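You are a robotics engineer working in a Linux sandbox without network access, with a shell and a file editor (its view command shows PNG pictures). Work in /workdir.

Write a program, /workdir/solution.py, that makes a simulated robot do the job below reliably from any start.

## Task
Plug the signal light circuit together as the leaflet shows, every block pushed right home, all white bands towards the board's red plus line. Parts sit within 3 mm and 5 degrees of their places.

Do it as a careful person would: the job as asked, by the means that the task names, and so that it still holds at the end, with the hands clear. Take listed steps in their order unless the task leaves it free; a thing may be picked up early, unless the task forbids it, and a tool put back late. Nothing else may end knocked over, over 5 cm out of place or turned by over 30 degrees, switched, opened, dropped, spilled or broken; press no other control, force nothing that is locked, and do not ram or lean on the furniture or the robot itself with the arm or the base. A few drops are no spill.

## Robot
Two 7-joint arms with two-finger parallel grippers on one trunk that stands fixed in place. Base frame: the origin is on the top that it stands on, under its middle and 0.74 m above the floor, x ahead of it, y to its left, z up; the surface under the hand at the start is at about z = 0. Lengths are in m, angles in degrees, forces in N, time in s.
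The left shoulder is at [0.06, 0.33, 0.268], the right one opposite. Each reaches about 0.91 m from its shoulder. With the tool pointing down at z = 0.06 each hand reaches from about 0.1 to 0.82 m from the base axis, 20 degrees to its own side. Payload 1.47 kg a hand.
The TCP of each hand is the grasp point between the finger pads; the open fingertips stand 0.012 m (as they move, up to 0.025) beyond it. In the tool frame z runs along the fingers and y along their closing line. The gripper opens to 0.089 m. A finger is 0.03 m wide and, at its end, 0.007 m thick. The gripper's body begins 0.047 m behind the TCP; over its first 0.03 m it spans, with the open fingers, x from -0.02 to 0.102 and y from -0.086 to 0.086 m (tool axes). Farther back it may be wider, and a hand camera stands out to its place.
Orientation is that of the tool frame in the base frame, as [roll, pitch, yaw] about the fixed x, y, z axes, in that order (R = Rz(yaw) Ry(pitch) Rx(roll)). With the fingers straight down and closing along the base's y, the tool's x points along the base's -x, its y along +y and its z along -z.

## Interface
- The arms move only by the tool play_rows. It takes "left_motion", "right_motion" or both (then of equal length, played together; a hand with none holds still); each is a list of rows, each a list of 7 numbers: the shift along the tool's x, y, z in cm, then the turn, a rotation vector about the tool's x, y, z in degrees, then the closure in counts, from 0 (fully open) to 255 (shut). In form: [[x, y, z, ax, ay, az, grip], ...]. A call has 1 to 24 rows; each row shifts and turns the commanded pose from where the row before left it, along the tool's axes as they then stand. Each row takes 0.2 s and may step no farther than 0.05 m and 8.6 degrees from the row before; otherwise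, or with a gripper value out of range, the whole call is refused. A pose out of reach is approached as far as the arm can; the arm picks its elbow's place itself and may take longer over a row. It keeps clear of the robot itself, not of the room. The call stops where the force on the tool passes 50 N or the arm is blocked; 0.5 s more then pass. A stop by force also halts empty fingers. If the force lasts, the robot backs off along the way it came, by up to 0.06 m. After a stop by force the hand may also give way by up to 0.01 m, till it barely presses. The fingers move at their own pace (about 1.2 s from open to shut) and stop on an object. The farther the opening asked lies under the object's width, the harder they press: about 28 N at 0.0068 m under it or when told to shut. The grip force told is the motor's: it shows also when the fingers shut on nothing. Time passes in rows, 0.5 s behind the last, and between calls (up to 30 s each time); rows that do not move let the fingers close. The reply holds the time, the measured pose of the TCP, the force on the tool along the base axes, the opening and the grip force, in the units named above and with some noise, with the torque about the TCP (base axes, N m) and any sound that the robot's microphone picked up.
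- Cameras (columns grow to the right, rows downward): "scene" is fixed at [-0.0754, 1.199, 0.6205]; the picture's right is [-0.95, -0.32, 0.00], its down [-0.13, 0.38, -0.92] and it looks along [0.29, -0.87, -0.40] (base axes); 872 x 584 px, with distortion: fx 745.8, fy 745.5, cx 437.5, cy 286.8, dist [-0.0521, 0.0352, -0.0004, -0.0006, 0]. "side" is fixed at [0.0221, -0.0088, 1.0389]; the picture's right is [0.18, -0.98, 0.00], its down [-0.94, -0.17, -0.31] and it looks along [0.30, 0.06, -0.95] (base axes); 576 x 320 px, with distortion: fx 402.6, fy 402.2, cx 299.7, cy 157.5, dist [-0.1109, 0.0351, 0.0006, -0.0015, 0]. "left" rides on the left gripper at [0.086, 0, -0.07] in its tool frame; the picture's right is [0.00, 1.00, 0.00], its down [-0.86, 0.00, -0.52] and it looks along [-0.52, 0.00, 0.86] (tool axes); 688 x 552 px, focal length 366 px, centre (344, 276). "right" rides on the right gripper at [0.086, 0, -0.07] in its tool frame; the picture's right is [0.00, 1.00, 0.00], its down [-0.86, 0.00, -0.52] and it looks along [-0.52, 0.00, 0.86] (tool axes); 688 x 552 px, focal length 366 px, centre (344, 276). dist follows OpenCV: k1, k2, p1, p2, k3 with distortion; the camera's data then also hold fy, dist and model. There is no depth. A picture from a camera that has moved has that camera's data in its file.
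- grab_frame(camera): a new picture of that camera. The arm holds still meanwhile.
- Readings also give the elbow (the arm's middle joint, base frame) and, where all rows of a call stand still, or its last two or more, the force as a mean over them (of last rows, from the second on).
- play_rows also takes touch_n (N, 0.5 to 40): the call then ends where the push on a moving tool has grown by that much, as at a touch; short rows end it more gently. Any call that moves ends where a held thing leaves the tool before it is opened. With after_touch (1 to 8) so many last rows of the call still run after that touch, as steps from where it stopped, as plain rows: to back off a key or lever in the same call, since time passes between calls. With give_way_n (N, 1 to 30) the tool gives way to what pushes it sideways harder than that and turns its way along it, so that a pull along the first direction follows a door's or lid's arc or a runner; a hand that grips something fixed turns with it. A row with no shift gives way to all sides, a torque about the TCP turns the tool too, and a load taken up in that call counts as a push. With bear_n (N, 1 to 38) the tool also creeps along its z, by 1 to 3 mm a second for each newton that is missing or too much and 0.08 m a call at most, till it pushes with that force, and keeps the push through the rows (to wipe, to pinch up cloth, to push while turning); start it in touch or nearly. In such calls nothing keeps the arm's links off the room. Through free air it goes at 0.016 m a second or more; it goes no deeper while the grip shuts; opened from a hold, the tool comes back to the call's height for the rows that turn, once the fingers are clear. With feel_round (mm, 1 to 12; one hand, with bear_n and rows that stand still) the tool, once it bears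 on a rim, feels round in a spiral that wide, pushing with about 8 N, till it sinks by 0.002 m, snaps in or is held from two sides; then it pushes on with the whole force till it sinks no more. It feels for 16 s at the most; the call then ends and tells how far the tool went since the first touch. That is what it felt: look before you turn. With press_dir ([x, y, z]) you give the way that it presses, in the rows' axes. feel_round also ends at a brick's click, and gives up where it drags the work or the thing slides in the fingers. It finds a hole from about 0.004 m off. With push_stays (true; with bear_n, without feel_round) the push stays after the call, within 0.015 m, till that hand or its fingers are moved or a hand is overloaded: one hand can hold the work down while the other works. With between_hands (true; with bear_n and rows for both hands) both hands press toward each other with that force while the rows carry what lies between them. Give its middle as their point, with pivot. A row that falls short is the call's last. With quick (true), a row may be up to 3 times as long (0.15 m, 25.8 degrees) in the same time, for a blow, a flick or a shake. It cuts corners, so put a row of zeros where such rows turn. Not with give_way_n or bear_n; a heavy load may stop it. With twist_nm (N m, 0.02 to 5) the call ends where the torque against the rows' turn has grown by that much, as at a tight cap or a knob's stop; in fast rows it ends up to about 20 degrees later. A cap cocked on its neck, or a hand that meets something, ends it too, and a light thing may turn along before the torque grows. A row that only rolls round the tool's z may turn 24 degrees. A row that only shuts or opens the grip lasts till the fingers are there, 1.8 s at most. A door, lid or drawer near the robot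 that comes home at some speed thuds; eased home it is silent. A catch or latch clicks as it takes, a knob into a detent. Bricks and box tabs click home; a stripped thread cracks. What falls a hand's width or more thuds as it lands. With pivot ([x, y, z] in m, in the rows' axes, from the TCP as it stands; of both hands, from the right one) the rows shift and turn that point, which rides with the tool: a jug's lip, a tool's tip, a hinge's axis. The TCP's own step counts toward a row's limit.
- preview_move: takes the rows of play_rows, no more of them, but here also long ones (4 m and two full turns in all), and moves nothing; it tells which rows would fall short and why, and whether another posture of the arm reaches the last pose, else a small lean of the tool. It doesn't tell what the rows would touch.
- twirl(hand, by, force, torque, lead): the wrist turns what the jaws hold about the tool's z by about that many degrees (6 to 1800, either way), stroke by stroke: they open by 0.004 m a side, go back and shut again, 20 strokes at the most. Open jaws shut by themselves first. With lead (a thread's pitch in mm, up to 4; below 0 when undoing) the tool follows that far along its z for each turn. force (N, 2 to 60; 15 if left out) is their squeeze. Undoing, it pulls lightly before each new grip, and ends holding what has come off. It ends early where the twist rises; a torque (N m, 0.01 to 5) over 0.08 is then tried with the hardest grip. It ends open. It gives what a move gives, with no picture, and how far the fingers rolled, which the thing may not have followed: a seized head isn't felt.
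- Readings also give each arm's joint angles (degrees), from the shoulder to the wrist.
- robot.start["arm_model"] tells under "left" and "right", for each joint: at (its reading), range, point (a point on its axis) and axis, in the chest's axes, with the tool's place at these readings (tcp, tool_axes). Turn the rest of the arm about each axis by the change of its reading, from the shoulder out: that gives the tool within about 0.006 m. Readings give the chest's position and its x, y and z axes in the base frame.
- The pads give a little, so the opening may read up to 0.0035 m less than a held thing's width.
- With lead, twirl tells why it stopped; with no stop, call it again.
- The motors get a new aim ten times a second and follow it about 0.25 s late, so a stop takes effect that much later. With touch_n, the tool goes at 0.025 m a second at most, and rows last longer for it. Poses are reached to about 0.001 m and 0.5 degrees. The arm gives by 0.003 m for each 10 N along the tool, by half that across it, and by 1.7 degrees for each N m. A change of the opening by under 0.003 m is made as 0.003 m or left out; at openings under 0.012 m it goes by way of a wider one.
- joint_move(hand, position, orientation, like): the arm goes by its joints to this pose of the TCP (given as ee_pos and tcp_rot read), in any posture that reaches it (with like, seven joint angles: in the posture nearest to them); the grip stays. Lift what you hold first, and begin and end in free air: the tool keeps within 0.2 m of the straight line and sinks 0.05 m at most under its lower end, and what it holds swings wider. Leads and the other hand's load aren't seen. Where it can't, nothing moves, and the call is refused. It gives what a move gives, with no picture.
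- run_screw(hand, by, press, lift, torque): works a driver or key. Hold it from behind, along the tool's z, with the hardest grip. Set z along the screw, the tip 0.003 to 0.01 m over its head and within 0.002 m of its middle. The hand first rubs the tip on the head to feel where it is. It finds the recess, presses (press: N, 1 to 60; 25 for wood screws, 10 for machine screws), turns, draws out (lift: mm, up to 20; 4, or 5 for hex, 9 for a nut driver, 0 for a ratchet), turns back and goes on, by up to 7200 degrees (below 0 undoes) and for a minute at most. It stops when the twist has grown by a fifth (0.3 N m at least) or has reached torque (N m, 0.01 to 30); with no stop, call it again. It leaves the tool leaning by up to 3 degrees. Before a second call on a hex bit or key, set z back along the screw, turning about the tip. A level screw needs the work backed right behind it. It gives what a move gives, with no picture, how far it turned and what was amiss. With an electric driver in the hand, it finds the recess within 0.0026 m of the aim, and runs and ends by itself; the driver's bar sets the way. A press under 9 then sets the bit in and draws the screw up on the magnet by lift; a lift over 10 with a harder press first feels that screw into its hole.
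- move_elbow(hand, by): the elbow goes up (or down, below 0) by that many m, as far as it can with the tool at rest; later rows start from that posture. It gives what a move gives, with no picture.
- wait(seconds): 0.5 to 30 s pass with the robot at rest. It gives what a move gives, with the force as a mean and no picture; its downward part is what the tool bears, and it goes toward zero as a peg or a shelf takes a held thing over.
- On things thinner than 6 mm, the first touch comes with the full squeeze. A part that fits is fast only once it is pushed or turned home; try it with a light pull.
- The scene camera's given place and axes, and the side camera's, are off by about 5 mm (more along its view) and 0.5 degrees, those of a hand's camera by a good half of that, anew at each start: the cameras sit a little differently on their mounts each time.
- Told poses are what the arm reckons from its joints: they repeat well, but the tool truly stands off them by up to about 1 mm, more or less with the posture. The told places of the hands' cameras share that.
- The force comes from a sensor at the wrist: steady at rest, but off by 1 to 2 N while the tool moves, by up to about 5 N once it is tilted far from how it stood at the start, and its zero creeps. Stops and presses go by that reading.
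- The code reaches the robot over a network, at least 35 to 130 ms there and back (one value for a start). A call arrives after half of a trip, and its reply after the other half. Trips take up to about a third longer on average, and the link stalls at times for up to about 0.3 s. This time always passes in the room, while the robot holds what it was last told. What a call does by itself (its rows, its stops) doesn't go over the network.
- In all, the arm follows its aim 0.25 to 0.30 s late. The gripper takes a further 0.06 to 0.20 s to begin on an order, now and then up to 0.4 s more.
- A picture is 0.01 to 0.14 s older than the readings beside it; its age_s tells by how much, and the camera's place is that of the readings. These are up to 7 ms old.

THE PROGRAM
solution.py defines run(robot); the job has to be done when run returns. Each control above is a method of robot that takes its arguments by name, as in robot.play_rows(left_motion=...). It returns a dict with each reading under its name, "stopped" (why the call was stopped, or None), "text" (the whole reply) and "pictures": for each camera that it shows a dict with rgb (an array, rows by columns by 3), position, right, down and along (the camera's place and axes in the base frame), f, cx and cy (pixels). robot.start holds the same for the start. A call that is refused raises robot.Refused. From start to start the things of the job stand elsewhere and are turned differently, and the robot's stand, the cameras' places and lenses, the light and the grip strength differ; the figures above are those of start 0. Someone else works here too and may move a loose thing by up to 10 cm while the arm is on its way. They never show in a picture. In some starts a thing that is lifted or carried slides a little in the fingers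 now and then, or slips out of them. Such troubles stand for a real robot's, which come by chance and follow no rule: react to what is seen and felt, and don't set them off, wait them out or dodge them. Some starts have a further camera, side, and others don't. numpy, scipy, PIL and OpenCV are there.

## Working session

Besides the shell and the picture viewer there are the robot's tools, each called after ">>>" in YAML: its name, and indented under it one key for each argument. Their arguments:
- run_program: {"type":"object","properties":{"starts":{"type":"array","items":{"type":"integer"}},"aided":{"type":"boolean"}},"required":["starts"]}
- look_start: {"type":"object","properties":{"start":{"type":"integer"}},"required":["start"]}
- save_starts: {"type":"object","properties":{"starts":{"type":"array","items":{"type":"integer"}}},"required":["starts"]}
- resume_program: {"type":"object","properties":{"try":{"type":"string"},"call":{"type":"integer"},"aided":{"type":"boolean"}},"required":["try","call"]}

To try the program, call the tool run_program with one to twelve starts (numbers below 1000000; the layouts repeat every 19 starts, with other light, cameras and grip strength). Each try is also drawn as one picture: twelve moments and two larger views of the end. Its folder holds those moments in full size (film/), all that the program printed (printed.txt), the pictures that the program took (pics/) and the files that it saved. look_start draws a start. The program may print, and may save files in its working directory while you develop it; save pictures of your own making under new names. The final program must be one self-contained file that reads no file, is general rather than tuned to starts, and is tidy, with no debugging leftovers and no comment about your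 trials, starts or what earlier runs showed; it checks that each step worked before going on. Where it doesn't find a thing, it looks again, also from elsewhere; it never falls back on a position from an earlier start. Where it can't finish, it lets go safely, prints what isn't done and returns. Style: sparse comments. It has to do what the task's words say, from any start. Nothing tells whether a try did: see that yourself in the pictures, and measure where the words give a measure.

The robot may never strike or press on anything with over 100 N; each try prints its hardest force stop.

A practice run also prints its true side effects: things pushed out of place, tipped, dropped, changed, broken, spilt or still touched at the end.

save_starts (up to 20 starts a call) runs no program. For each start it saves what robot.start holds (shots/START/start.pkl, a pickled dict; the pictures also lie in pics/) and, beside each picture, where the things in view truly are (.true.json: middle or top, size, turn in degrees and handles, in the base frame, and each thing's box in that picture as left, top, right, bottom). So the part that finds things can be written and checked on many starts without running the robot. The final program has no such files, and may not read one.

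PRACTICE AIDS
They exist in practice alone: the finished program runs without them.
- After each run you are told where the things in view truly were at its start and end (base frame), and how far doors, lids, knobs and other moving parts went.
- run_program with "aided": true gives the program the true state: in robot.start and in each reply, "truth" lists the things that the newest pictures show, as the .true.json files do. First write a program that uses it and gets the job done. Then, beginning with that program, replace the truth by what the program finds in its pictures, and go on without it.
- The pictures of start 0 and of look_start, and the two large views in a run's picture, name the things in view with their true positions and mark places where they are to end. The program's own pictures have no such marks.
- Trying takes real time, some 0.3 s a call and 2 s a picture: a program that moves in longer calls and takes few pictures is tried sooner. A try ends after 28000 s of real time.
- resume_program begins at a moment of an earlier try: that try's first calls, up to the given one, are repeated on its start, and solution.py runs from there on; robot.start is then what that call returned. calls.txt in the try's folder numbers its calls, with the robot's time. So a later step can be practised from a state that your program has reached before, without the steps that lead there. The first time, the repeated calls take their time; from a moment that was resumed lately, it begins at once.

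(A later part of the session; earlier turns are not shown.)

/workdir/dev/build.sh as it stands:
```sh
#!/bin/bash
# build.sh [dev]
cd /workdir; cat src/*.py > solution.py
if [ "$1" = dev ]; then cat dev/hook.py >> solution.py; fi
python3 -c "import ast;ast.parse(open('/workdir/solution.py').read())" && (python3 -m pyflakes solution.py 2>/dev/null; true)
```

```bash
cd /workdir && cat src/60_job.py; cat dev/hook.py
```

```text
# ---------------------------------------------------------------- the job

# Where a hand's camera looks from: x, y towards its own side, z, and the turn of the tool about the vertical.
SURVEY = ((0.19, 0.10, 0.31, 0), (0.19, 0.32, 0.31, 0), (0.35, 0.32, 0.31, 0), (0.35, 0.10, 0.31, 0))
FURTHER = ((0.33, 0.04, 0.27, 150), (0.33, 0.22, 0.27, 180), (0.33, 0.42, 0.27, -150), (0.26, 0.36, 0.27, 60),
           (0.27, 0.20, 0.25, 0), (0.30, 0.0, 0.25, -30))
PIN = 0.015
ATTEMPTS = 20


def squared(tool, grip, T):
    """The pose in the tool's frame of a block at T, once the pads have squared it."""
    error = inverse(tool) @ T @ grip.tool
    return twist([error[0, 3], 0, error[2, 3], 0, rotvec(error[:3, :3])[1], 0]) @ inverse(grip.tool)


def height_of(arm):
    """How far above the board the block in this hand is."""
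    return (arm.pose @ arm.hold)[2, 3] - BOARD_TOP


class Job:
    def __init__(self, robot):
        self.robot, self.world = robot, World()
        self.mover = Mover(robot, self.world.obstacles)
        self.planner = Planner(self.mover, self.world)
        self.arms = list(self.mover.arms.values())
        self.calibrated = self.surveyed = False
        self.close_ups = []

    # Looking

    def look(self, arm):
        self.mover.rest()
        other = self.mover.other(arm)
        screens = [box.moved(other.pose) for box in gripper_boxes(other.width)]
        return View(self.robot.grab_frame(camera=arm.name)["pictures"][arm.name], arm, screens)

    def look_from(self, arm, tools):
        views = []
        for tool in tools:
            try:
                self.mover.visit(arm, tool)
            except NoWay:
                continue
            views.append(self.look(arm))
            views[-1].screens += [box for holder in self.arms for box in holder.held_boxes()]
        return views

    def look_round(self, places):
        views = []
        for arm in self.arms:
            if arm.block is None and arm.closure:
                self.mover.set_width(arm, FULL_WIDTH + 0.002)
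            side, eye = SIDE[arm.name], turn("y", 15) @ TOOL_DOWN @ pose(-arm.mount[:3, 3])
            views += self.look_from(arm, [flat_pose(x, side * y, z, side * yaw) @ eye for x, y, z, yaw in places])
        return views

    def over_board(self, yaws):
        return [flat_pose(*self.world.board[:2, 3], 0.145, yaw) @ TOOL_DOWN @ shift(-0.02) for yaw in yaws]

    def survey(self, kind, slot):
        """Find the board, the racks, the leaflet and the loose blocks afresh."""
        world = self.world
        views = self.look_round(SURVEY)
        if not world.find_board(views):
            views = self.look_round(FURTHER)
            if not world.find_board(views):
                raise Trouble("the board was not found")
        world.blocks = [block for block in world.blocks if block.slot]
        if not self.calibrated:
            world.balance(views)
            world.find_leaflet(views)
            near = [view for arm in self.arms for view in self.look_from(arm, self.over_board((60, 180, -60)))]
            self.calibrated = world.calibrate(views + near)
        if not self.calibrated or not world.track_board(views):
            raise Trouble("the pictures of the board do not agree")
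        world.find_racks(views)
        world.find_leaflet(views)
        views, self.close_ups = views + self.close_ups, []
        world.find_blocks(views)
        if not (world.spare(kind) or world.held or world.at(slot)):
            world.find_blocks(views + self.look_round(FURTHER))
        self.surveyed = True

    def check_grip(self, arm):
        if arm.block and abs(arm.width - arm.grip.width) > 0.004:
            kind = arm.block.kind
            self.world.held.remove(arm.block)
            arm.block = None
            raise Trouble(f"the {kind} is not in the {arm.name} hand")

    def check_hold(self, arm, views):
        """See how the block sits between the pads. One picture tells only how far it has sunk."""
        self.check_grip(arm)
        shape, T = arm.block.shape, arm.pose @ arm.hold
        for scale, count in ((1, 240), (0.25, 120)):
            spread, axes = ((0, 0, 4, 0, 0, 0), None) if len(views) == 1 else ((4, 0, 4, 0, 10, 0), arm.pose[:3, :3])
            T = refine(shape, views, T, scale * np.array(spread), axes, (), 6, count, faces=0.3)
        arm.hold = inverse(arm.pose) @ T

    def inspect(self, arm):
        """Show the block's pins to the other hand's camera."""
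        viewer, plan = self.mover.other(arm), self.planner.showing(arm)
        if plan:
            _, watch, show, _ = plan
            self.mover.visit(arm, show.poses[-1], show.postures[-1])
            if self.mover.travel(viewer, watch.poses[-1], watch.postures[-1]):
                self.check_hold(arm, [self.look(viewer), self.look(arm)])

    # Handling

    def hover(self, pick):
        """Go above the block and see that it is still there."""
        arm, block, way = pick.arm, pick.block, pick.way
        self.planner.tried.append(way.poses[-1 if pick.grip else 1])
        self.mover.set_width(arm, pick.grip.opening if pick.grip else 0)
        self.mover.visit(arm, way.poses[0], way.postures[0], way.postures[1:])
        before, view = block.pose, self.look(arm)
        if not self.world.find_again(view, block) or gap(before, block.pose)[0] > 0.004:
            self.close_ups = [view]
            raise Trouble(f"the {block.kind} is not where it was")
        if gap(before, block.pose)[1] > 12:
            raise NoWay(f"the {block.kind} is turned another way")

    def close_on(self, arm, block, grip):
        tool = block.pose @ grip.tool
        self.mover.must_slide(arm, tool @ shift(z=-0.03), touch_n=6)
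        self.mover.must_slide(arm, tool, 0.01, touch_n=6)
        hold = squared(arm.pose, grip, block.pose)
        self.mover.set_width(arm, 0)
        if abs(arm.width - grip.width) > 0.003:
            self.mover.set_width(arm, grip.opening)
            raise Trouble(f"the {arm.name} hand did not get hold of the {block.kind}")
        arm.block, arm.grip, arm.hold = block, grip, hold

    def take(self, pick):
        self.hover(pick)
        self.close_on(pick.arm, pick.block, pick.grip)
        self.world.blocks.remove(pick.block)
        self.world.held.append(pick.block)

    def lift(self, arm):
        if not self.mover.rise(arm, raised(arm.aim, arm.load)):
            raise Trouble(f"the {arm.name} hand did not get up")
        self.check_grip(arm)

    def let_go(self, arm, T, slot=None):
        block, arm.block = arm.block, None
        self.mover.set_width(arm, arm.grip.width + 0.008)
        self.world.held.remove(block)
        self.world.blocks.append(block)
        block.pose, block.slot = T, slot
        self.lift(arm)

    def carry(self, arm, way):
        self.mover.visit(arm, way.poses[0], way.postures[0], way.postures[1:])
        self.check_grip(arm)

    def drag(self, pick):
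        arm, block, before = pick.arm, pick.block, pick.block.pose
        self.hover(pick)
        begin, end = (block.pose @ inverse(before) @ T for T in (pick.way.poses[1], pick.way.poses[-1]))
        self.mover.must_slide(arm, shift(z=0.005) @ begin, touch_n=6)
        if self.mover.slide(arm, shift(z=-0.009) @ arm.aim, 0.003, touch_n=3):
            raise Trouble(f"the fingertips did not meet the {block.kind}")
        self.mover.slide(arm, end @ inverse(begin) @ arm.aim, 0.003, bear_n=8, press_dir=(-begin[2, :3]).tolist())
        arm.aim, block.pose = arm.pose, end @ inverse(begin) @ block.pose
        self.lift(arm)
        if not self.world.find_again(self.look(arm), block):
            raise Trouble(f"the {block.kind} did not follow the fingertips")

    def fetch(self, kind, slot):
        blocks = self.world.in_the_way(slot) or self.world.spare(kind)
        pick = self.planner.pick(blocks, slot)
        drag = (pick is None or pick.cost > AWKWARD) and cheapest(self.planner.drag(block) for block in blocks)
        if drag:
            self.drag(drag)
        elif pick:
            self.take(pick)
            self.lift(pick.arm)
        else:
            raise Trouble(f"there is no way to take the {kind}" if blocks else f"the {kind} was not found")

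    def put_down(self, arm):
        block = arm.block
        down = self.planner.free_spot(arm, block, inverse(arm.hold), arm.grip.width, arm.pose @ arm.hold)
        if down is None:
            raise Trouble(f"there is no place to put the {block.kind} down")
        _, way, place = down
        self.carry(arm, way)
        self.mover.slide(arm, shift(z=-0.002) @ way.poses[-1], 0.01, touch_n=4)
        self.let_go(arm, shift(z=-apply(place, block.shape.bounds.corners())[:, 2].min()) @ place)
        self.surveyed = abs(place[2, 0]) > 0.9 and self.world.find_again(self.look(arm), block)

    def hand_over(self, giver, slot):
        taker, block = self.mover.other(giver), giver.block
        plan = self.planner.passing(giver, slot)
        if plan is None:
            return self.put_down(giver)
        _, give, take, grip = plan
        self.planner.tried.append(give.poses[0])
        self.mover.set_width(taker, grip.opening)
        self.carry(giver, give)
        if not self.mover.travel(taker, take.poses[0], take.postures[0]):
            raise NoWay(f"the {taker.name} arm found no way to the other hand")
        self.check_hold(giver, [self.look(giver), self.look(taker)])
        if not leaves_room(inverse(giver.hold)[None], -0.003)[0]:
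            return self.put_down(giver)
        block.pose = giver.pose @ giver.hold
        try:
            self.close_on(taker, block, grip)
        except Trouble:
            self.mover.slide(taker, take.poses[0], 0.01, touch_n=10)
            raise
        giver.block = None
        self.mover.set_width(giver, 0.046)
        self.mover.must_slide(giver, giver.aim @ shift(z=-0.07), 0.01, touch_n=10)
        self.check_hold(taker, [self.look(giver), self.look(taker)])

    def plug(self, arm, slot):
        block, world = arm.block, self.world
        down = self.planner.way_down(arm, block, inverse(arm.hold), arm.grip.width, self.planner.seats(block, slot))
        if down is None or world.in_the_way(slot):
            return self.put_down(arm)
        _, way, seat = down
        seat = inverse(world.board) @ seat
        self.planner.tried.append(way.poses[-1])
        self.carry(arm, way)
        view = self.look(arm)
        self.check_hold(arm, [view])
        if not world.track_board([view], arm.held_boxes()):
            raise Trouble("the board is not where it was")
        seat = world.board @ seat
        arrived = self.mover.slide(arm, shift(z=PIN + 0.006) @ seat @ inverse(arm.hold), touch_n=6)
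        self.check_grip(arm)
        if not arrived and height_of(arm) > PIN + 0.012:
            raise Trouble(f"the {block.kind} met something above the board")
        if not self.push_home(arm, seat, slot):
            self.lift(arm)
            self.inspect(arm)

    def press(self, arm, force, **options):
        """Bear straight down on the block with this force. Returns whether it snapped in."""
        self.mover.play(arm, np.zeros((4, 6)), bear_n=force, press_dir=(-arm.aim[2, :3]).tolist(), **options)
        arm.aim = arm.pose
        self.check_grip(arm)
        return "snap" in self.mover.text

    def ease_off(self, arm, unloaded):
        """Take the push off in steps that stop short of a pull, which would draw the block up again."""
        for _ in range(6):
            push = arm.force[2] - unloaded
            if push > 4:
                self.mover.slide(arm, shift(z=0.2 * MM * push) @ arm.aim)
        arm.aim = arm.pose

    def push_home(self, arm, seat, slot):
        """Push the block right home and let go. Returns False, still holding it, if the pins find no holes."""
        block, unloaded = arm.block, arm.force[2]
        self.mover.slide(arm, shift(z=-max(height_of(arm), 0) - 0.016) @ arm.aim, 0.003, touch_n=22)
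        self.check_grip(arm)
        snapped = "snap" in self.mover.text
        if not snapped and height_of(arm) > 0.009:
            snapped = self.press(arm, 20, feel_round=5)
            if not snapped and height_of(arm) > 0.009:
                return False
        snapped |= self.press(arm, 20 if snapped and height_of(arm) < 0.003 else 32)
        self.ease_off(arm, unloaded)
        self.let_go(arm, seat, slot)
        height = self.world.seat_height([self.look(arm)], block)
        if height is None and not snapped:
            self.world.blocks.remove(block)
            raise Trouble(f"the {block.kind} is not in its place")
        block.home = height is None or height < (0.0045 if snapped else 0.0015)
        return True

    def press_again(self, block):
        slot, seat = block.slot, block.pose
        pick = self.planner.pick([block], slot, ("plug",))
        if pick is None:
            raise Trouble(f"there is no way to press on the {block.kind}")
        block.slot = None
        self.take(pick)
        if not self.push_home(pick.arm, seat, slot):
            self.lift(pick.arm)

    # The steps

    def advance(self, kind, slot):
        """Do the next thing that this step needs."""
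        arm, placed = next((arm for arm in self.arms if arm.block), None), self.world.at(slot)
        if not self.surveyed:
            self.survey(kind, slot)
        elif arm is None:
            self.press_again(placed) if placed else self.fetch(kind, slot)
        elif arm.block.kind != kind or arm.grip.use == "shift":
            self.put_down(arm)
        elif arm.grip.use == "pass":
            self.hand_over(arm, slot)
        else:
            self.plug(arm, slot)

    def recover(self):
        """Get the hands up and find out what they hold."""
        self.mover.rest()
        for arm in self.arms:
            if arm.block and abs(arm.width - arm.grip.width) > 0.004:
                self.world.held.remove(arm.block)
                arm.block, self.surveyed = None, False
            goal = raised(arm.aim, arm.load)
            if goal[2, 3] - arm.aim[2, 3] > 0.021:
                self.mover.rise(arm, goal, touch_n=25)

    def attempt(self, action, *arguments):
        try:
            action(*arguments)
        except Trouble as trouble:
            print(f"Starting afresh: {trouble}.")
            self.surveyed &= isinstance(trouble, NoWay)
            self.recover()
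            return False
        return True

    def do_step(self, kind, slot):
        self.planner.tried.clear()
        for _ in range(ATTEMPTS):
            if not self.world.done(slot):
                self.attempt(self.advance, kind, slot)
        return self.world.done(slot)

    def check_board(self):
        """See that every block stands right home in its place."""
        world = self.world
        if not self.surveyed:
            self.survey(*CIRCUIT[-1])
        arm = self.mover.arms["left" if world.board[1, 3] > 0 else "right"]
        views = self.look_from(arm, self.over_board((180, 60, -60)))
        if not views or not world.track_board(views):
            raise Trouble("the board is not where it was")
        for block in world.blocks:
            height = world.seat_height(views, block)
            block.home = height is not None and height < 0.0012

    def left_to_do(self):
        return [kind for kind, slot in CIRCUIT if not self.world.done(slot)]

    def run(self):
        for arm in self.arms:
            x, _, z = arm.aim[:3, 3]
            self.mover.slide(arm, shift(min(-0.03, 0.33 - x), 0, min(-0.01, 0.25 - z)) @ arm.aim, 0.04)
        for _ in range(3):
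            if not all(self.do_step(kind, slot) for kind, slot in CIRCUIT):
                break
            if self.attempt(self.check_board) and not self.left_to_do():
                break
        for arm in self.arms * 2:
            if arm.block:
                self.attempt(self.put_down, arm)
        print(f"Not done: {', '.join(self.left_to_do())}." if self.left_to_do() else "The circuit is complete.")


def run(robot):
    Job(robot).run()


# ---- DEV HOOK
import pickle as _pk, sys as _sys, time as _time, traceback as _tb
_LOG = open('log.txt', 'w'); _PK = open('views.pkl', 'wb'); _S = dict(n=0, t=0, truth=None, job=None)
np.set_printoptions(linewidth=200, precision=4, suppress=True)
def _log(*a): print('%4d %6.1f' % (_S['n'], _S['t']), *a, file=_LOG, flush=True)
class _Proxy:
    def __init__(s, r): s.r = r; s.start = r.start; s.Refused = r.Refused
    def __getattr__(s, name):
        def call(**k):
            try: rep = getattr(s.r, name)(**k)
            except s.r.Refused as e:
                _S['n'] += 1; _log('REFUSED', name, str(e)[:300]); raise
            _S['n'] += 1; _S['t'] = rep.get('time', _S['t']) or _S['t']
            if rep.get('truth') is not None: _S['truth'] = rep['truth']
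            txt = rep['text']
            known = ('time', 'left_', 'right_', 'left j', 'right j', 'chest')
            extra = ' | '.join(l for l in txt.split('\n') if l and not l.startswith(known))
            if name == 'play_rows':
                h = 'left' if 'left_motion' in k else 'right'; rows = np.array(k[h + '_motion'])
                _log('  rows', h, len(rows), rows[:, :6].sum(0).round(2), int(rows[-1, 6]), {a: b for a, b in k.items() if 'motion' not in a}, '->', rep[h + '_ee_pos'], rep[h + '_contact_force'], rep[h + '_gripper_width'], extra[:400])
            elif name == 'joint_move':
                h = k['hand']; _log('  joint', h, np.round(k['position'], 3), np.round(k['like']).astype(int), 'off', np.abs(np.array(k['like']) - rep[h + '_joint angles']).max().round(), rep[h + '_gripper_width'], extra[:300])
            elif name == 'wait' and 'heard' in txt: _log('  wait', extra[:200])
            return rep
        return call
def _wrap(cls, name, fmt=None):
    f = getattr(cls, name)
    def g(self, *a, **k):
        _log(name, *[getattr(x, 'name', None) or getattr(x, 'kind', None) or (x if isinstance(x, str) else (f'{x.arm.name} {x.block.kind} {x.grip and x.grip.use} c{x.cost:.1f} at {x.block.middle}' if isinstance(x, Pick) else '')) for x in a])
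        try: return f(self, *a, **k)
        except Trouble as e:
            if not hasattr(e, 'seen'): e.seen = 1; _log('TROUBLE', name, e)
            raise
    setattr(cls, name, g)
for _n in ('survey', 'take', 'drag', 'put_down', 'hand_over', 'plug', 'push_home', 'press_again', 'recover', 'inspect', 'check_board'): _wrap(Job, _n)
_look = Job.look
def _look2(self, arm):
    v = _look(self, arm); w = self.world
    v.index = _S['views'] = _S.get('views', -1) + 1
    _pk.dump(dict(i=v.index, n=_S['n'], tag=_sys._getframe(1).f_code.co_name, hand=arm.name, png=cv2.imencode('.png', v.picture, [cv2.IMWRITE_PNG_COMPRESSION, 1])[1], f=v.f, centre=v.centre,
                  arms={a.name: dict(pose=a.pose, mount=a.mount, width=a.width, camera_error=a.camera_error, gains=a.gains, kind=a.block and a.block.kind, hold=a.hold, grip=a.grip and tuple(a.grip)) for a in self.arms},
                  fixtures=dict(w.fixtures), leaflet=w.leaflet, blocks=[(b.kind, b.pose, b.slot) for b in w.blocks], truth=_S['truth']), _PK); _PK.flush()
    return v
Job.look = _look2
def _delta(A, B):
    D = inverse(A) @ B
    return np.r_[D[:3, 3] * 1000, np.degrees(rotvec(D[:3, :3]))].round(1)
_ch = Job.check_hold
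def _ch2(self, arm, views):
    H = arm.hold; r = _ch(self, arm, views); m = Match(arm.block.shape, views, arm.pose @ arm.hold)
    _log(' hold', arm.name, [v.index for v in views], _delta(H, arm.hold), 'e%.2f b%.2f m%.2f s%.2f' % (m.edges, m.body, m.mark, m.shown)); return r
Job.check_hold = _ch2
_fa = World.find_again
def _fa2(self, view, block, *a):
    T = block.pose; r = _fa(self, view, block, *a); m = Match(block.shape, [view], block.pose, self.screens(block))
    if banded(block.kind): _log(' flip', block.kind, '%.3f' % (m.rate - Match(block.shape, [view], block.pose @ turn('z', 180), self.screens(block)).rate))
    _log(' again', view.index, block.kind, r, _delta(T, block.pose), 'e%.2f b%.2f m%.2f s%.2f' % (m.edges, m.body, m.mark, m.shown)); return r
World.find_again = _fa2
_tbd = World.track_board
def _tbd2(self, views, *a):
    T = self.board; r = _tbd(self, views, *a); _log(' board', views[0].index, r, _delta(T, self.board)); return r
World.track_board = _tbd2
_sh = World.seat_height
def _sh2(self, views, block):
    r = _sh(self, views, block); s = self.screens(block)
    m = Match(block.shape, views, refine(block.shape, views, block.pose, (0, 0, 2.5, 0, 0, 0), None, s), s)
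    _log(' home', [v.index for v in views], block.kind, r is not None, 'z%.1f' % (1000 * (m.pose[2, 3] - BOARD_TOP)), 'e%.2f b%.2f m%.2f s%.2f' % (m.edges, m.body, m.mark, m.shown)); return r
World.seat_height = _sh2
_run = run
def run(robot):
    t0 = _time.time()
    try: _run(_Proxy(robot))
    except Exception:
        _log(_tb.format_exc()); raise
    finally: _log('END real %.0f' % (_time.time() - t0))
_sl = Mover.slide
def _sl2(self, arm, goal, *a, **k):
    r = _sl(self, arm, goal, *a, **k)
    if r: _log('  err', arm.name, (1000 * (arm.pose - goal)[:3, 3]).round(1), 'ang %.2f' % gap(arm.pose, goal)[1], 'tilt %.0f' % math.degrees(math.acos(min(1, -goal[2, 2]))))
    return r
Mover.slide = _sl2
```

```bash
cd /workdir && dev/build.sh dev && tail -3 solution.py && ls runs | tail -3 && df -h /workdir | tail -1
```

```text
    if r: _log('  err', arm.name, (1000 * (arm.pose - goal)[:3, 3]).round(1), 'ang %.2f' % gap(arm.pose, goal)[1], 'tilt %.0f' % math.degrees(math.acos(min(1, -goal[2, 2]))))
    return r
Mover.slide = _sl2
036_start157
036_start158
036_start159
/dev/vda        252G  9.1G   73G  12% /
```

>>> run_program:
  starts: [151,2071,2185,2223,2166,1938]

```text
start 151: the program ran to its end; ended at 650 s after 421 calls; force stops 0; side effects: none; picture: runs/038_start151/film.png
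truly, at the start (base frame, m): plug-in board middle [0.235, 0.07, 0.014], turned -90.0 degrees; battery block middle [0.177, -0.207, 0.047], turned -90.0 degrees; fuse block middle [0.21, 0.417, 0.011], turned -6.0 degrees; link block middle [0.235, -0.207, 0.029], turned -90.0 degrees; green button block middle [0.176, 0.344, 0.029], turned -93.0 degrees; resistor block middle [0.288, 0.274, 0.029], turned -93.0 degrees; green light block middle [0.293, -0.143, 0.033], turned -90.0 degrees; red button block middle [0.361, -0.208, 0.011], turned 154.0 degrees; resistor block middle [0.113, -0.203, 0.011], turned -96.0 degrees; red light block middle [0.173, 0.28, 0.033], turned 87.0 degrees; yellow button block middle [0.198, -0.087, 0.011], turned -21.0 degrees; resistor block middle [0.23, 0.277, 0.029], turned -93.0 degrees; yellow light block middle [0.292, 0.338, 0.033], turned 87.0 degrees; signal circuit leaflet middle [0.503, 0.121, 0.133], turned -93.0 degrees; black block rack middle [0.232, 0.309, 0.011], turned -93.0 degrees; blue block rack middle [0.235, -0.175, 0.011], turned -90.0 degrees
truly, at the end (base frame, m): plug-in board middle [0.235, 0.07, 0.014], turned -90.0 degrees; battery block middle [0.183, 0.166, 0.053], turned -90.0 degrees; fuse block middle [0.235, 0.166, 0.035], turned 90.0 degrees; link block middle [0.287, 0.166, 0.035], turned -90.0 degrees; green button block middle [0.183, 0.096, 0.035], turned -90.0 degrees; resistor block middle [0.235, 0.096, 0.035], turned -90.0 degrees; green light block middle [0.287, 0.096, 0.039], turned -90.0 degrees; red button block middle [0.183, 0.035, 0.035], turned -90.0 degrees; resistor block middle [0.235, -0.026, 0.035], turned 90.0 degrees; red light block middle [0.287, 0.035,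 0.039], turned -90.0 degrees; yellow button block middle [0.183, -0.026, 0.035], turned 90.0 degrees; resistor block middle [0.235, 0.035, 0.035], turned -90.0 degrees; yellow light block middle [0.287, -0.026, 0.039], turned -90.0 degrees; blue block rack middle [0.235, -0.175, 0.011], turned -90.0 degrees; signal circuit leaflet middle [0.503, 0.121, 0.133], turned -93.0 degrees; black block rack middle [0.232, 0.309, 0.011], turned -93.0 degrees
The circuit is complete.

start 2071: the program ran to its end; ended at 684 s after 430 calls; force stops 0; side effects: none; picture: runs/038_start2071/film.png
truly, at the start (base frame, m): plug-in board middle [0.365, 0.12, 0.014], turned -94.0 degrees; battery block middle [0.261, -0.17, 0.047], turned -89.0 degrees; fuse block middle [0.335, 0.397, 0.029], turned -90.0 degrees; link block middle [0.358, -0.22, 0.011], turned 110.0 degrees; green button block middle [0.277, 0.397, 0.029], turned -90.0 degrees; resistor block middle [0.393, 0.333, 0.029], turned -90.0 degrees; green light block middle [0.376, -0.104, 0.033], turned -89.0 degrees; red button block middle [0.45, -0.186, 0.011], turned -55.0 degrees; resistor block middle [0.23, -0.041, 0.011], turned -129.0 degrees; red light block middle [0.212, 0.338, 0.011], turned -117.0 degrees; yellow button block middle [0.318, -0.105, 0.029], turned -89.0 degrees; resistor block middle [0.335, 0.333, 0.029], turned -90.0 degrees; yellow light block middle [0.483, 0.402, 0.011], turned -27.0 degrees; signal circuit leaflet middle [0.598, 0.066, 0.133], turned -92.0 degrees; black block rack middle [0.335, 0.365, 0.011], turned -90.0 degrees; blue block rack middle [0.318, -0.137, 0.011], turned -89.0 degrees
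truly, at the end (base frame, m): plug-in board middle [0.365, 0.12, 0.014], turned -94.0 degrees; battery block middle [0.32, 0.219, 0.053], turned -94.0 degrees; fuse block middle [0.372, 0.216, 0.035], turned -94.0 degrees; link block middle [0.424, 0.212, 0.035], turned -94.0 degrees; green button block middle [0.315, 0.149, 0.035], turned -94.0 degrees; resistor block middle [0.367, 0.146, 0.035], turned -94.0 degrees; green light block middle [0.419, 0.143, 0.039], turned -94.0 degrees; red button block middle [0.311, 0.089, 0.035], turned -94.0 degrees; resistor block middle [0.359, 0.024, 0.035], turned -94.0 degrees; red light block middle [0.415, 0.082, 0.039], turned -94.0 degrees; yellow button block middle [0.307, 0.028, 0.035], turned -94.0 degrees; resistor block middle [0.363, 0.085, 0.035], turned -94.0 degrees; yellow light block middle [0.411, 0.021, 0.039], turned -94.0 degrees; signal circuit leaflet middle [0.598, 0.066, 0.133], turned -92.0 degrees; blue block rack middle [0.318, -0.137, 0.011], turned -89.0 degrees; black block rack middle [0.335, 0.365, 0.011], turned -90.0 degrees
Starting afresh: the right hand's goal is out of reach.
The circuit is complete.

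start 2185: the program ran to its end; ended at 664 s after 432 calls; force stops 0; side effects: none; picture: runs/038_start2185/film.png
truly, at the start (base frame, m): plug-in board middle [0.365, 0.12, 0.014], turned -94.0 degrees; battery block middle [0.261, -0.17, 0.047], turned -89.0 degrees; fuse block middle [0.335, 0.397, 0.029], turned -90.0 degrees; link block middle [0.358, -0.22, 0.011], turned 110.0 degrees; green button block middle [0.277, 0.397, 0.029], turned -90.0 degrees; resistor block middle [0.393, 0.333, 0.029], turned -90.0 degrees; green light block middle [0.376, -0.104, 0.033], turned -89.0 degrees; red button block middle [0.45, -0.186, 0.011], turned -55.0 degrees; resistor block middle [0.23, -0.041, 0.011], turned -129.0 degrees; red light block middle [0.212, 0.338, 0.011], turned -117.0 degrees; yellow button block middle [0.318, -0.105, 0.029], turned -89.0 degrees; resistor block middle [0.335, 0.333, 0.029], turned -90.0 degrees; yellow light block middle [0.483, 0.402, 0.011], turned -27.0 degrees; black block rack middle [0.335, 0.365, 0.011], turned -90.0 degrees; blue block rack middle [0.318, -0.137, 0.011], turned -89.0 degrees; signal circuit leaflet middle [0.598, 0.066, 0.133], turned -92.0 degrees
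truly, at the end (base frame, m): plug-in board middle [0.365, 0.12, 0.014], turned -94.0 degrees; battery block middle [0.32, 0.219, 0.053], turned -94.0 degrees; fuse block middle [0.372, 0.216, 0.035], turned -94.0 degrees; link block middle [0.424, 0.212, 0.036], turned -94.0 degrees; green button block middle [0.315, 0.149, 0.035], turned -94.0 degrees; resistor block middle [0.367, 0.146, 0.035], turned -94.0 degrees; green light block middle [0.419, 0.143, 0.039], turned -94.0 degrees; red button block middle [0.311, 0.089, 0.035], turned -94.0 degrees; resistor block middle [0.359, 0.024, 0.035], turned -94.0 degrees; red light block middle [0.415, 0.082, 0.039], turned -94.0 degrees; yellow button block middle [0.307, 0.028, 0.035], turned -94.0 degrees; resistor block middle [0.363, 0.085, 0.035], turned -94.0 degrees; yellow light block middle [0.41, 0.021, 0.039], turned -94.0 degrees; signal circuit leaflet middle [0.598, 0.066, 0.133], turned -92.0 degrees; blue block rack middle [0.318, -0.137, 0.011], turned -89.0 degrees; black block rack middle [0.335, 0.365, 0.011], turned -90.0 degrees
Starting afresh: the right hand's goal is out of reach.
The circuit is complete.

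start 2223: the program ran to its end; ended at 656 s after 430 calls; force stops 0; side effects: none; picture: runs/038_start2223/film.png
truly, at the start (base frame, m): plug-in board middle [0.365, 0.12, 0.014], turned -94.0 degrees; battery block middle [0.261, -0.17, 0.047], turned -89.0 degrees; fuse block middle [0.335, 0.397, 0.029], turned -90.0 degrees; link block middle [0.358, -0.22, 0.011], turned 110.0 degrees; green button block middle [0.277, 0.397, 0.029], turned -90.0 degrees; resistor block middle [0.393, 0.333, 0.029], turned -90.0 degrees; green light block middle [0.376, -0.104, 0.033], turned -89.0 degrees; red button block middle [0.45, -0.186, 0.011], turned -55.0 degrees; resistor block middle [0.23, -0.041, 0.011], turned -129.0 degrees; red light block middle [0.212, 0.338, 0.011], turned -117.0 degrees; yellow button block middle [0.318, -0.105, 0.029], turned -89.0 degrees; resistor block middle [0.335, 0.333, 0.029], turned -90.0 degrees; yellow light block middle [0.483, 0.402, 0.011], turned -27.0 degrees; black block rack middle [0.335, 0.365, 0.011], turned -90.0 degrees; signal circuit leaflet middle [0.598, 0.066, 0.133], turned -92.0 degrees; blue block rack middle [0.318, -0.137, 0.011], turned -89.0 degrees
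truly, at the end (base frame, m): plug-in board middle [0.365, 0.12, 0.014], turned -94.0 degrees; battery block middle [0.319, 0.219, 0.053], turned -94.0 degrees; fuse block middle [0.371, 0.216, 0.035], turned -94.0 degrees; link block middle [0.423, 0.213, 0.036], turned -94.0 degrees; green button block middle [0.315, 0.15, 0.035], turned -94.0 degrees; resistor block middle [0.367, 0.146, 0.035], turned -94.0 degrees; green light block middle [0.419, 0.143, 0.039], turned -94.0 degrees; red button block middle [0.311, 0.089, 0.035], turned -94.0 degrees; resistor block middle [0.359, 0.024, 0.035], turned -94.0 degrees; red light block middle [0.415, 0.082, 0.039], turned -94.0 degrees; yellow button block middle [0.307, 0.028, 0.035], turned -94.0 degrees; resistor block middle [0.363, 0.085, 0.035], turned -94.0 degrees; yellow light block middle [0.411, 0.021, 0.039], turned -94.0 degrees; signal circuit leaflet middle [0.598, 0.066, 0.133], turned -92.0 degrees; blue block rack middle [0.318, -0.137, 0.011], turned -89.0 degrees; black block rack middle [0.335, 0.365, 0.011], turned -90.0 degrees
Starting afresh: the right hand's goal is out of reach.
The circuit is complete.

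start 2166: the program ran to its end; ended at 704 s after 449 calls; force stops 0; side effects: none; picture: runs/038_start2166/film.png
truly, at the start (base frame, m): plug-in board middle [0.365, 0.12, 0.014], turned -94.0 degrees; battery block middle [0.261, -0.17, 0.047], turned -89.0 degrees; fuse block middle [0.335, 0.397, 0.029], turned -90.0 degrees; link block middle [0.358, -0.22, 0.011], turned 110.0 degrees; green button block middle [0.277, 0.397, 0.029], turned -90.0 degrees; resistor block middle [0.393, 0.333, 0.029], turned -90.0 degrees; green light block middle [0.376, -0.104, 0.033], turned -89.0 degrees; red button block middle [0.45, -0.186, 0.011], turned -55.0 degrees; resistor block middle [0.23, -0.041, 0.011], turned -129.0 degrees; red light block middle [0.212, 0.338, 0.011], turned -117.0 degrees; yellow button block middle [0.318, -0.105, 0.029], turned -89.0 degrees; resistor block middle [0.335, 0.333, 0.029], turned -90.0 degrees; yellow light block middle [0.483, 0.402, 0.011], turned -27.0 degrees; black block rack middle [0.335, 0.365, 0.011], turned -90.0 degrees; signal circuit leaflet middle [0.598, 0.066, 0.133], turned -92.0 degrees; blue block rack middle [0.318, -0.137, 0.011], turned -89.0 degrees
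truly, at the end (base frame, m): plug-in board middle [0.365, 0.12, 0.014], turned -94.0 degrees; battery block middle [0.32, 0.219, 0.053], turned -94.0 degrees; fuse block middle [0.372, 0.216, 0.035], turned -94.0 degrees; link block middle [0.424, 0.212, 0.036], turned -94.0 degrees; green button block middle [0.315, 0.149, 0.035], turned -94.0 degrees; resistor block middle [0.367, 0.146, 0.035], turned -94.0 degrees; green light block middle [0.419, 0.142, 0.039], turned -94.0 degrees; red button block middle [0.311, 0.088, 0.035], turned -94.0 degrees; resistor block middle [0.359, 0.024, 0.035], turned -94.0 degrees; red light block middle [0.415, 0.082, 0.039], turned -94.0 degrees; yellow button block middle [0.307, 0.028, 0.035], turned -94.0 degrees; resistor block middle [0.363, 0.085, 0.035], turned -94.0 degrees; yellow light block middle [0.411, 0.021, 0.039], turned -94.0 degrees; signal circuit leaflet middle [0.598, 0.066, 0.133], turned -92.0 degrees; blue block rack middle [0.318, -0.137, 0.011], turned -89.0 degrees; black block rack middle [0.335, 0.365, 0.011], turned -90.0 degrees
Starting afresh: the right hand did not get hold of the red button.
The circuit is complete.

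start 1938: the program ran to its end; ended at 700 s after 464 calls; force stops 0; side effects: none; picture: runs/038_start1938/film.png
truly, at the start (base frame, m): plug-in board middle [0.365, 0.12, 0.014], turned -94.0 degrees; battery block middle [0.261, -0.17, 0.047], turned -89.0 degrees; fuse block middle [0.335, 0.397, 0.029], turned -90.0 degrees; link block middle [0.358, -0.22, 0.011], turned 110.0 degrees; green button block middle [0.277, 0.397, 0.029], turned -90.0 degrees; resistor block middle [0.393, 0.333, 0.029], turned -90.0 degrees; green light block middle [0.376, -0.104, 0.033], turned -89.0 degrees; red button block middle [0.45, -0.186, 0.011], turned -55.0 degrees; resistor block middle [0.23, -0.041, 0.011], turned -129.0 degrees; red light block middle [0.212, 0.338, 0.011], turned -117.0 degrees; yellow button block middle [0.318, -0.105, 0.029], turned -89.0 degrees; resistor block middle [0.335, 0.333, 0.029], turned -90.0 degrees; yellow light block middle [0.483, 0.402, 0.011], turned -27.0 degrees; signal circuit leaflet middle [0.598, 0.066, 0.133], turned -92.0 degrees; black block rack middle [0.335, 0.365, 0.011], turned -90.0 degrees; blue block rack middle [0.318, -0.137, 0.011], turned -89.0 degrees
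truly, at the end (base frame, m): plug-in board middle [0.364, 0.12, 0.014], turned -94.0 degrees; battery block middle [0.319, 0.219, 0.053], turned -94.0 degrees; fuse block middle [0.371, 0.216, 0.035], turned -94.0 degrees; link block middle [0.423, 0.213, 0.036], turned -94.0 degrees; green button block middle [0.314, 0.149, 0.035], turned -94.0 degrees; resistor block middle [0.366, 0.146, 0.035], turned -94.0 degrees; green light block middle [0.418, 0.143, 0.039], turned -94.0 degrees; red button block middle [0.311, 0.088, 0.035], turned -94.0 degrees; resistor block middle [0.359, 0.024, 0.035], turned -94.0 degrees; red light block middle [0.414, 0.082, 0.039], turned -94.0 degrees; yellow button block middle [0.307, 0.028, 0.035], turned -94.0 degrees; resistor block middle [0.362, 0.085, 0.035], turned -94.0 degrees; yellow light block middle [0.41, 0.021, 0.039], turned -94.0 degrees; signal circuit leaflet middle [0.598, 0.066, 0.133], turned -92.0 degrees; blue block rack middle [0.318, -0.137, 0.011], turned -89.0 degrees; black block rack middle [0.335, 0.365, 0.011], turned -90.0 degrees
Starting afresh: the right hand's goal is out of reach.
Starting afresh: the red light is not where it was.
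The circuit is complete.
```

```bash
cd /workdir; for s in 151 2071 2185 2223 2166 1938; do echo == $s; grep -nE "TROUBLE|press_again|inspect|END|REFUSED|thud|knock" runs/038_start$s/log.txt | cut -c1-220; done; cat dev/seg.sh
```

```text
== 151
289: 243  377.1 REFUSED joint_move it found no way there; nothing moved
290: 244  377.1 REFUSED joint_move it found no way there; nothing moved
292: 246  380.1 REFUSED joint_move it found no way there; nothing moved
512: 421  649.4 END real 1092
== 2071
126: 120  194.5 TROUBLE take the right hand's goal is out of reach
529: 430  683.4 END real 1166
== 2185
128: 122  186.4 TROUBLE take the right hand's goal is out of reach
531: 432  664.1 END real 1117
== 2223
126: 120  182.2 TROUBLE take the right hand's goal is out of reach
158: 142  216.6 REFUSED joint_move it found no way there; nothing moved
527: 430  656.0 END real 1121
== 2166
207: 184  286.4 TROUBLE take the right hand did not get hold of the red button
527: 449  703.8 END real 1191
== 1938
130: 123  182.2 TROUBLE take the right hand's goal is out of reach
139: 129  193.2 TROUBLE drag the red light is not where it was
549: 464  699.5 END real 1182
#!/bin/bash
# seg.sh run from to
awk -v a=$2 -v b=$3 '$1>=a && $1<=b' /workdir/runs/$1*/log.txt | grep -v '  err ' | sed 's/the commanded pose.*//; s/the force on the tool changed by as much as was asked/touch/; s/, .press_dir[^]]*]//; s/   */ /g' | cut -c1-${W:-230}
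```

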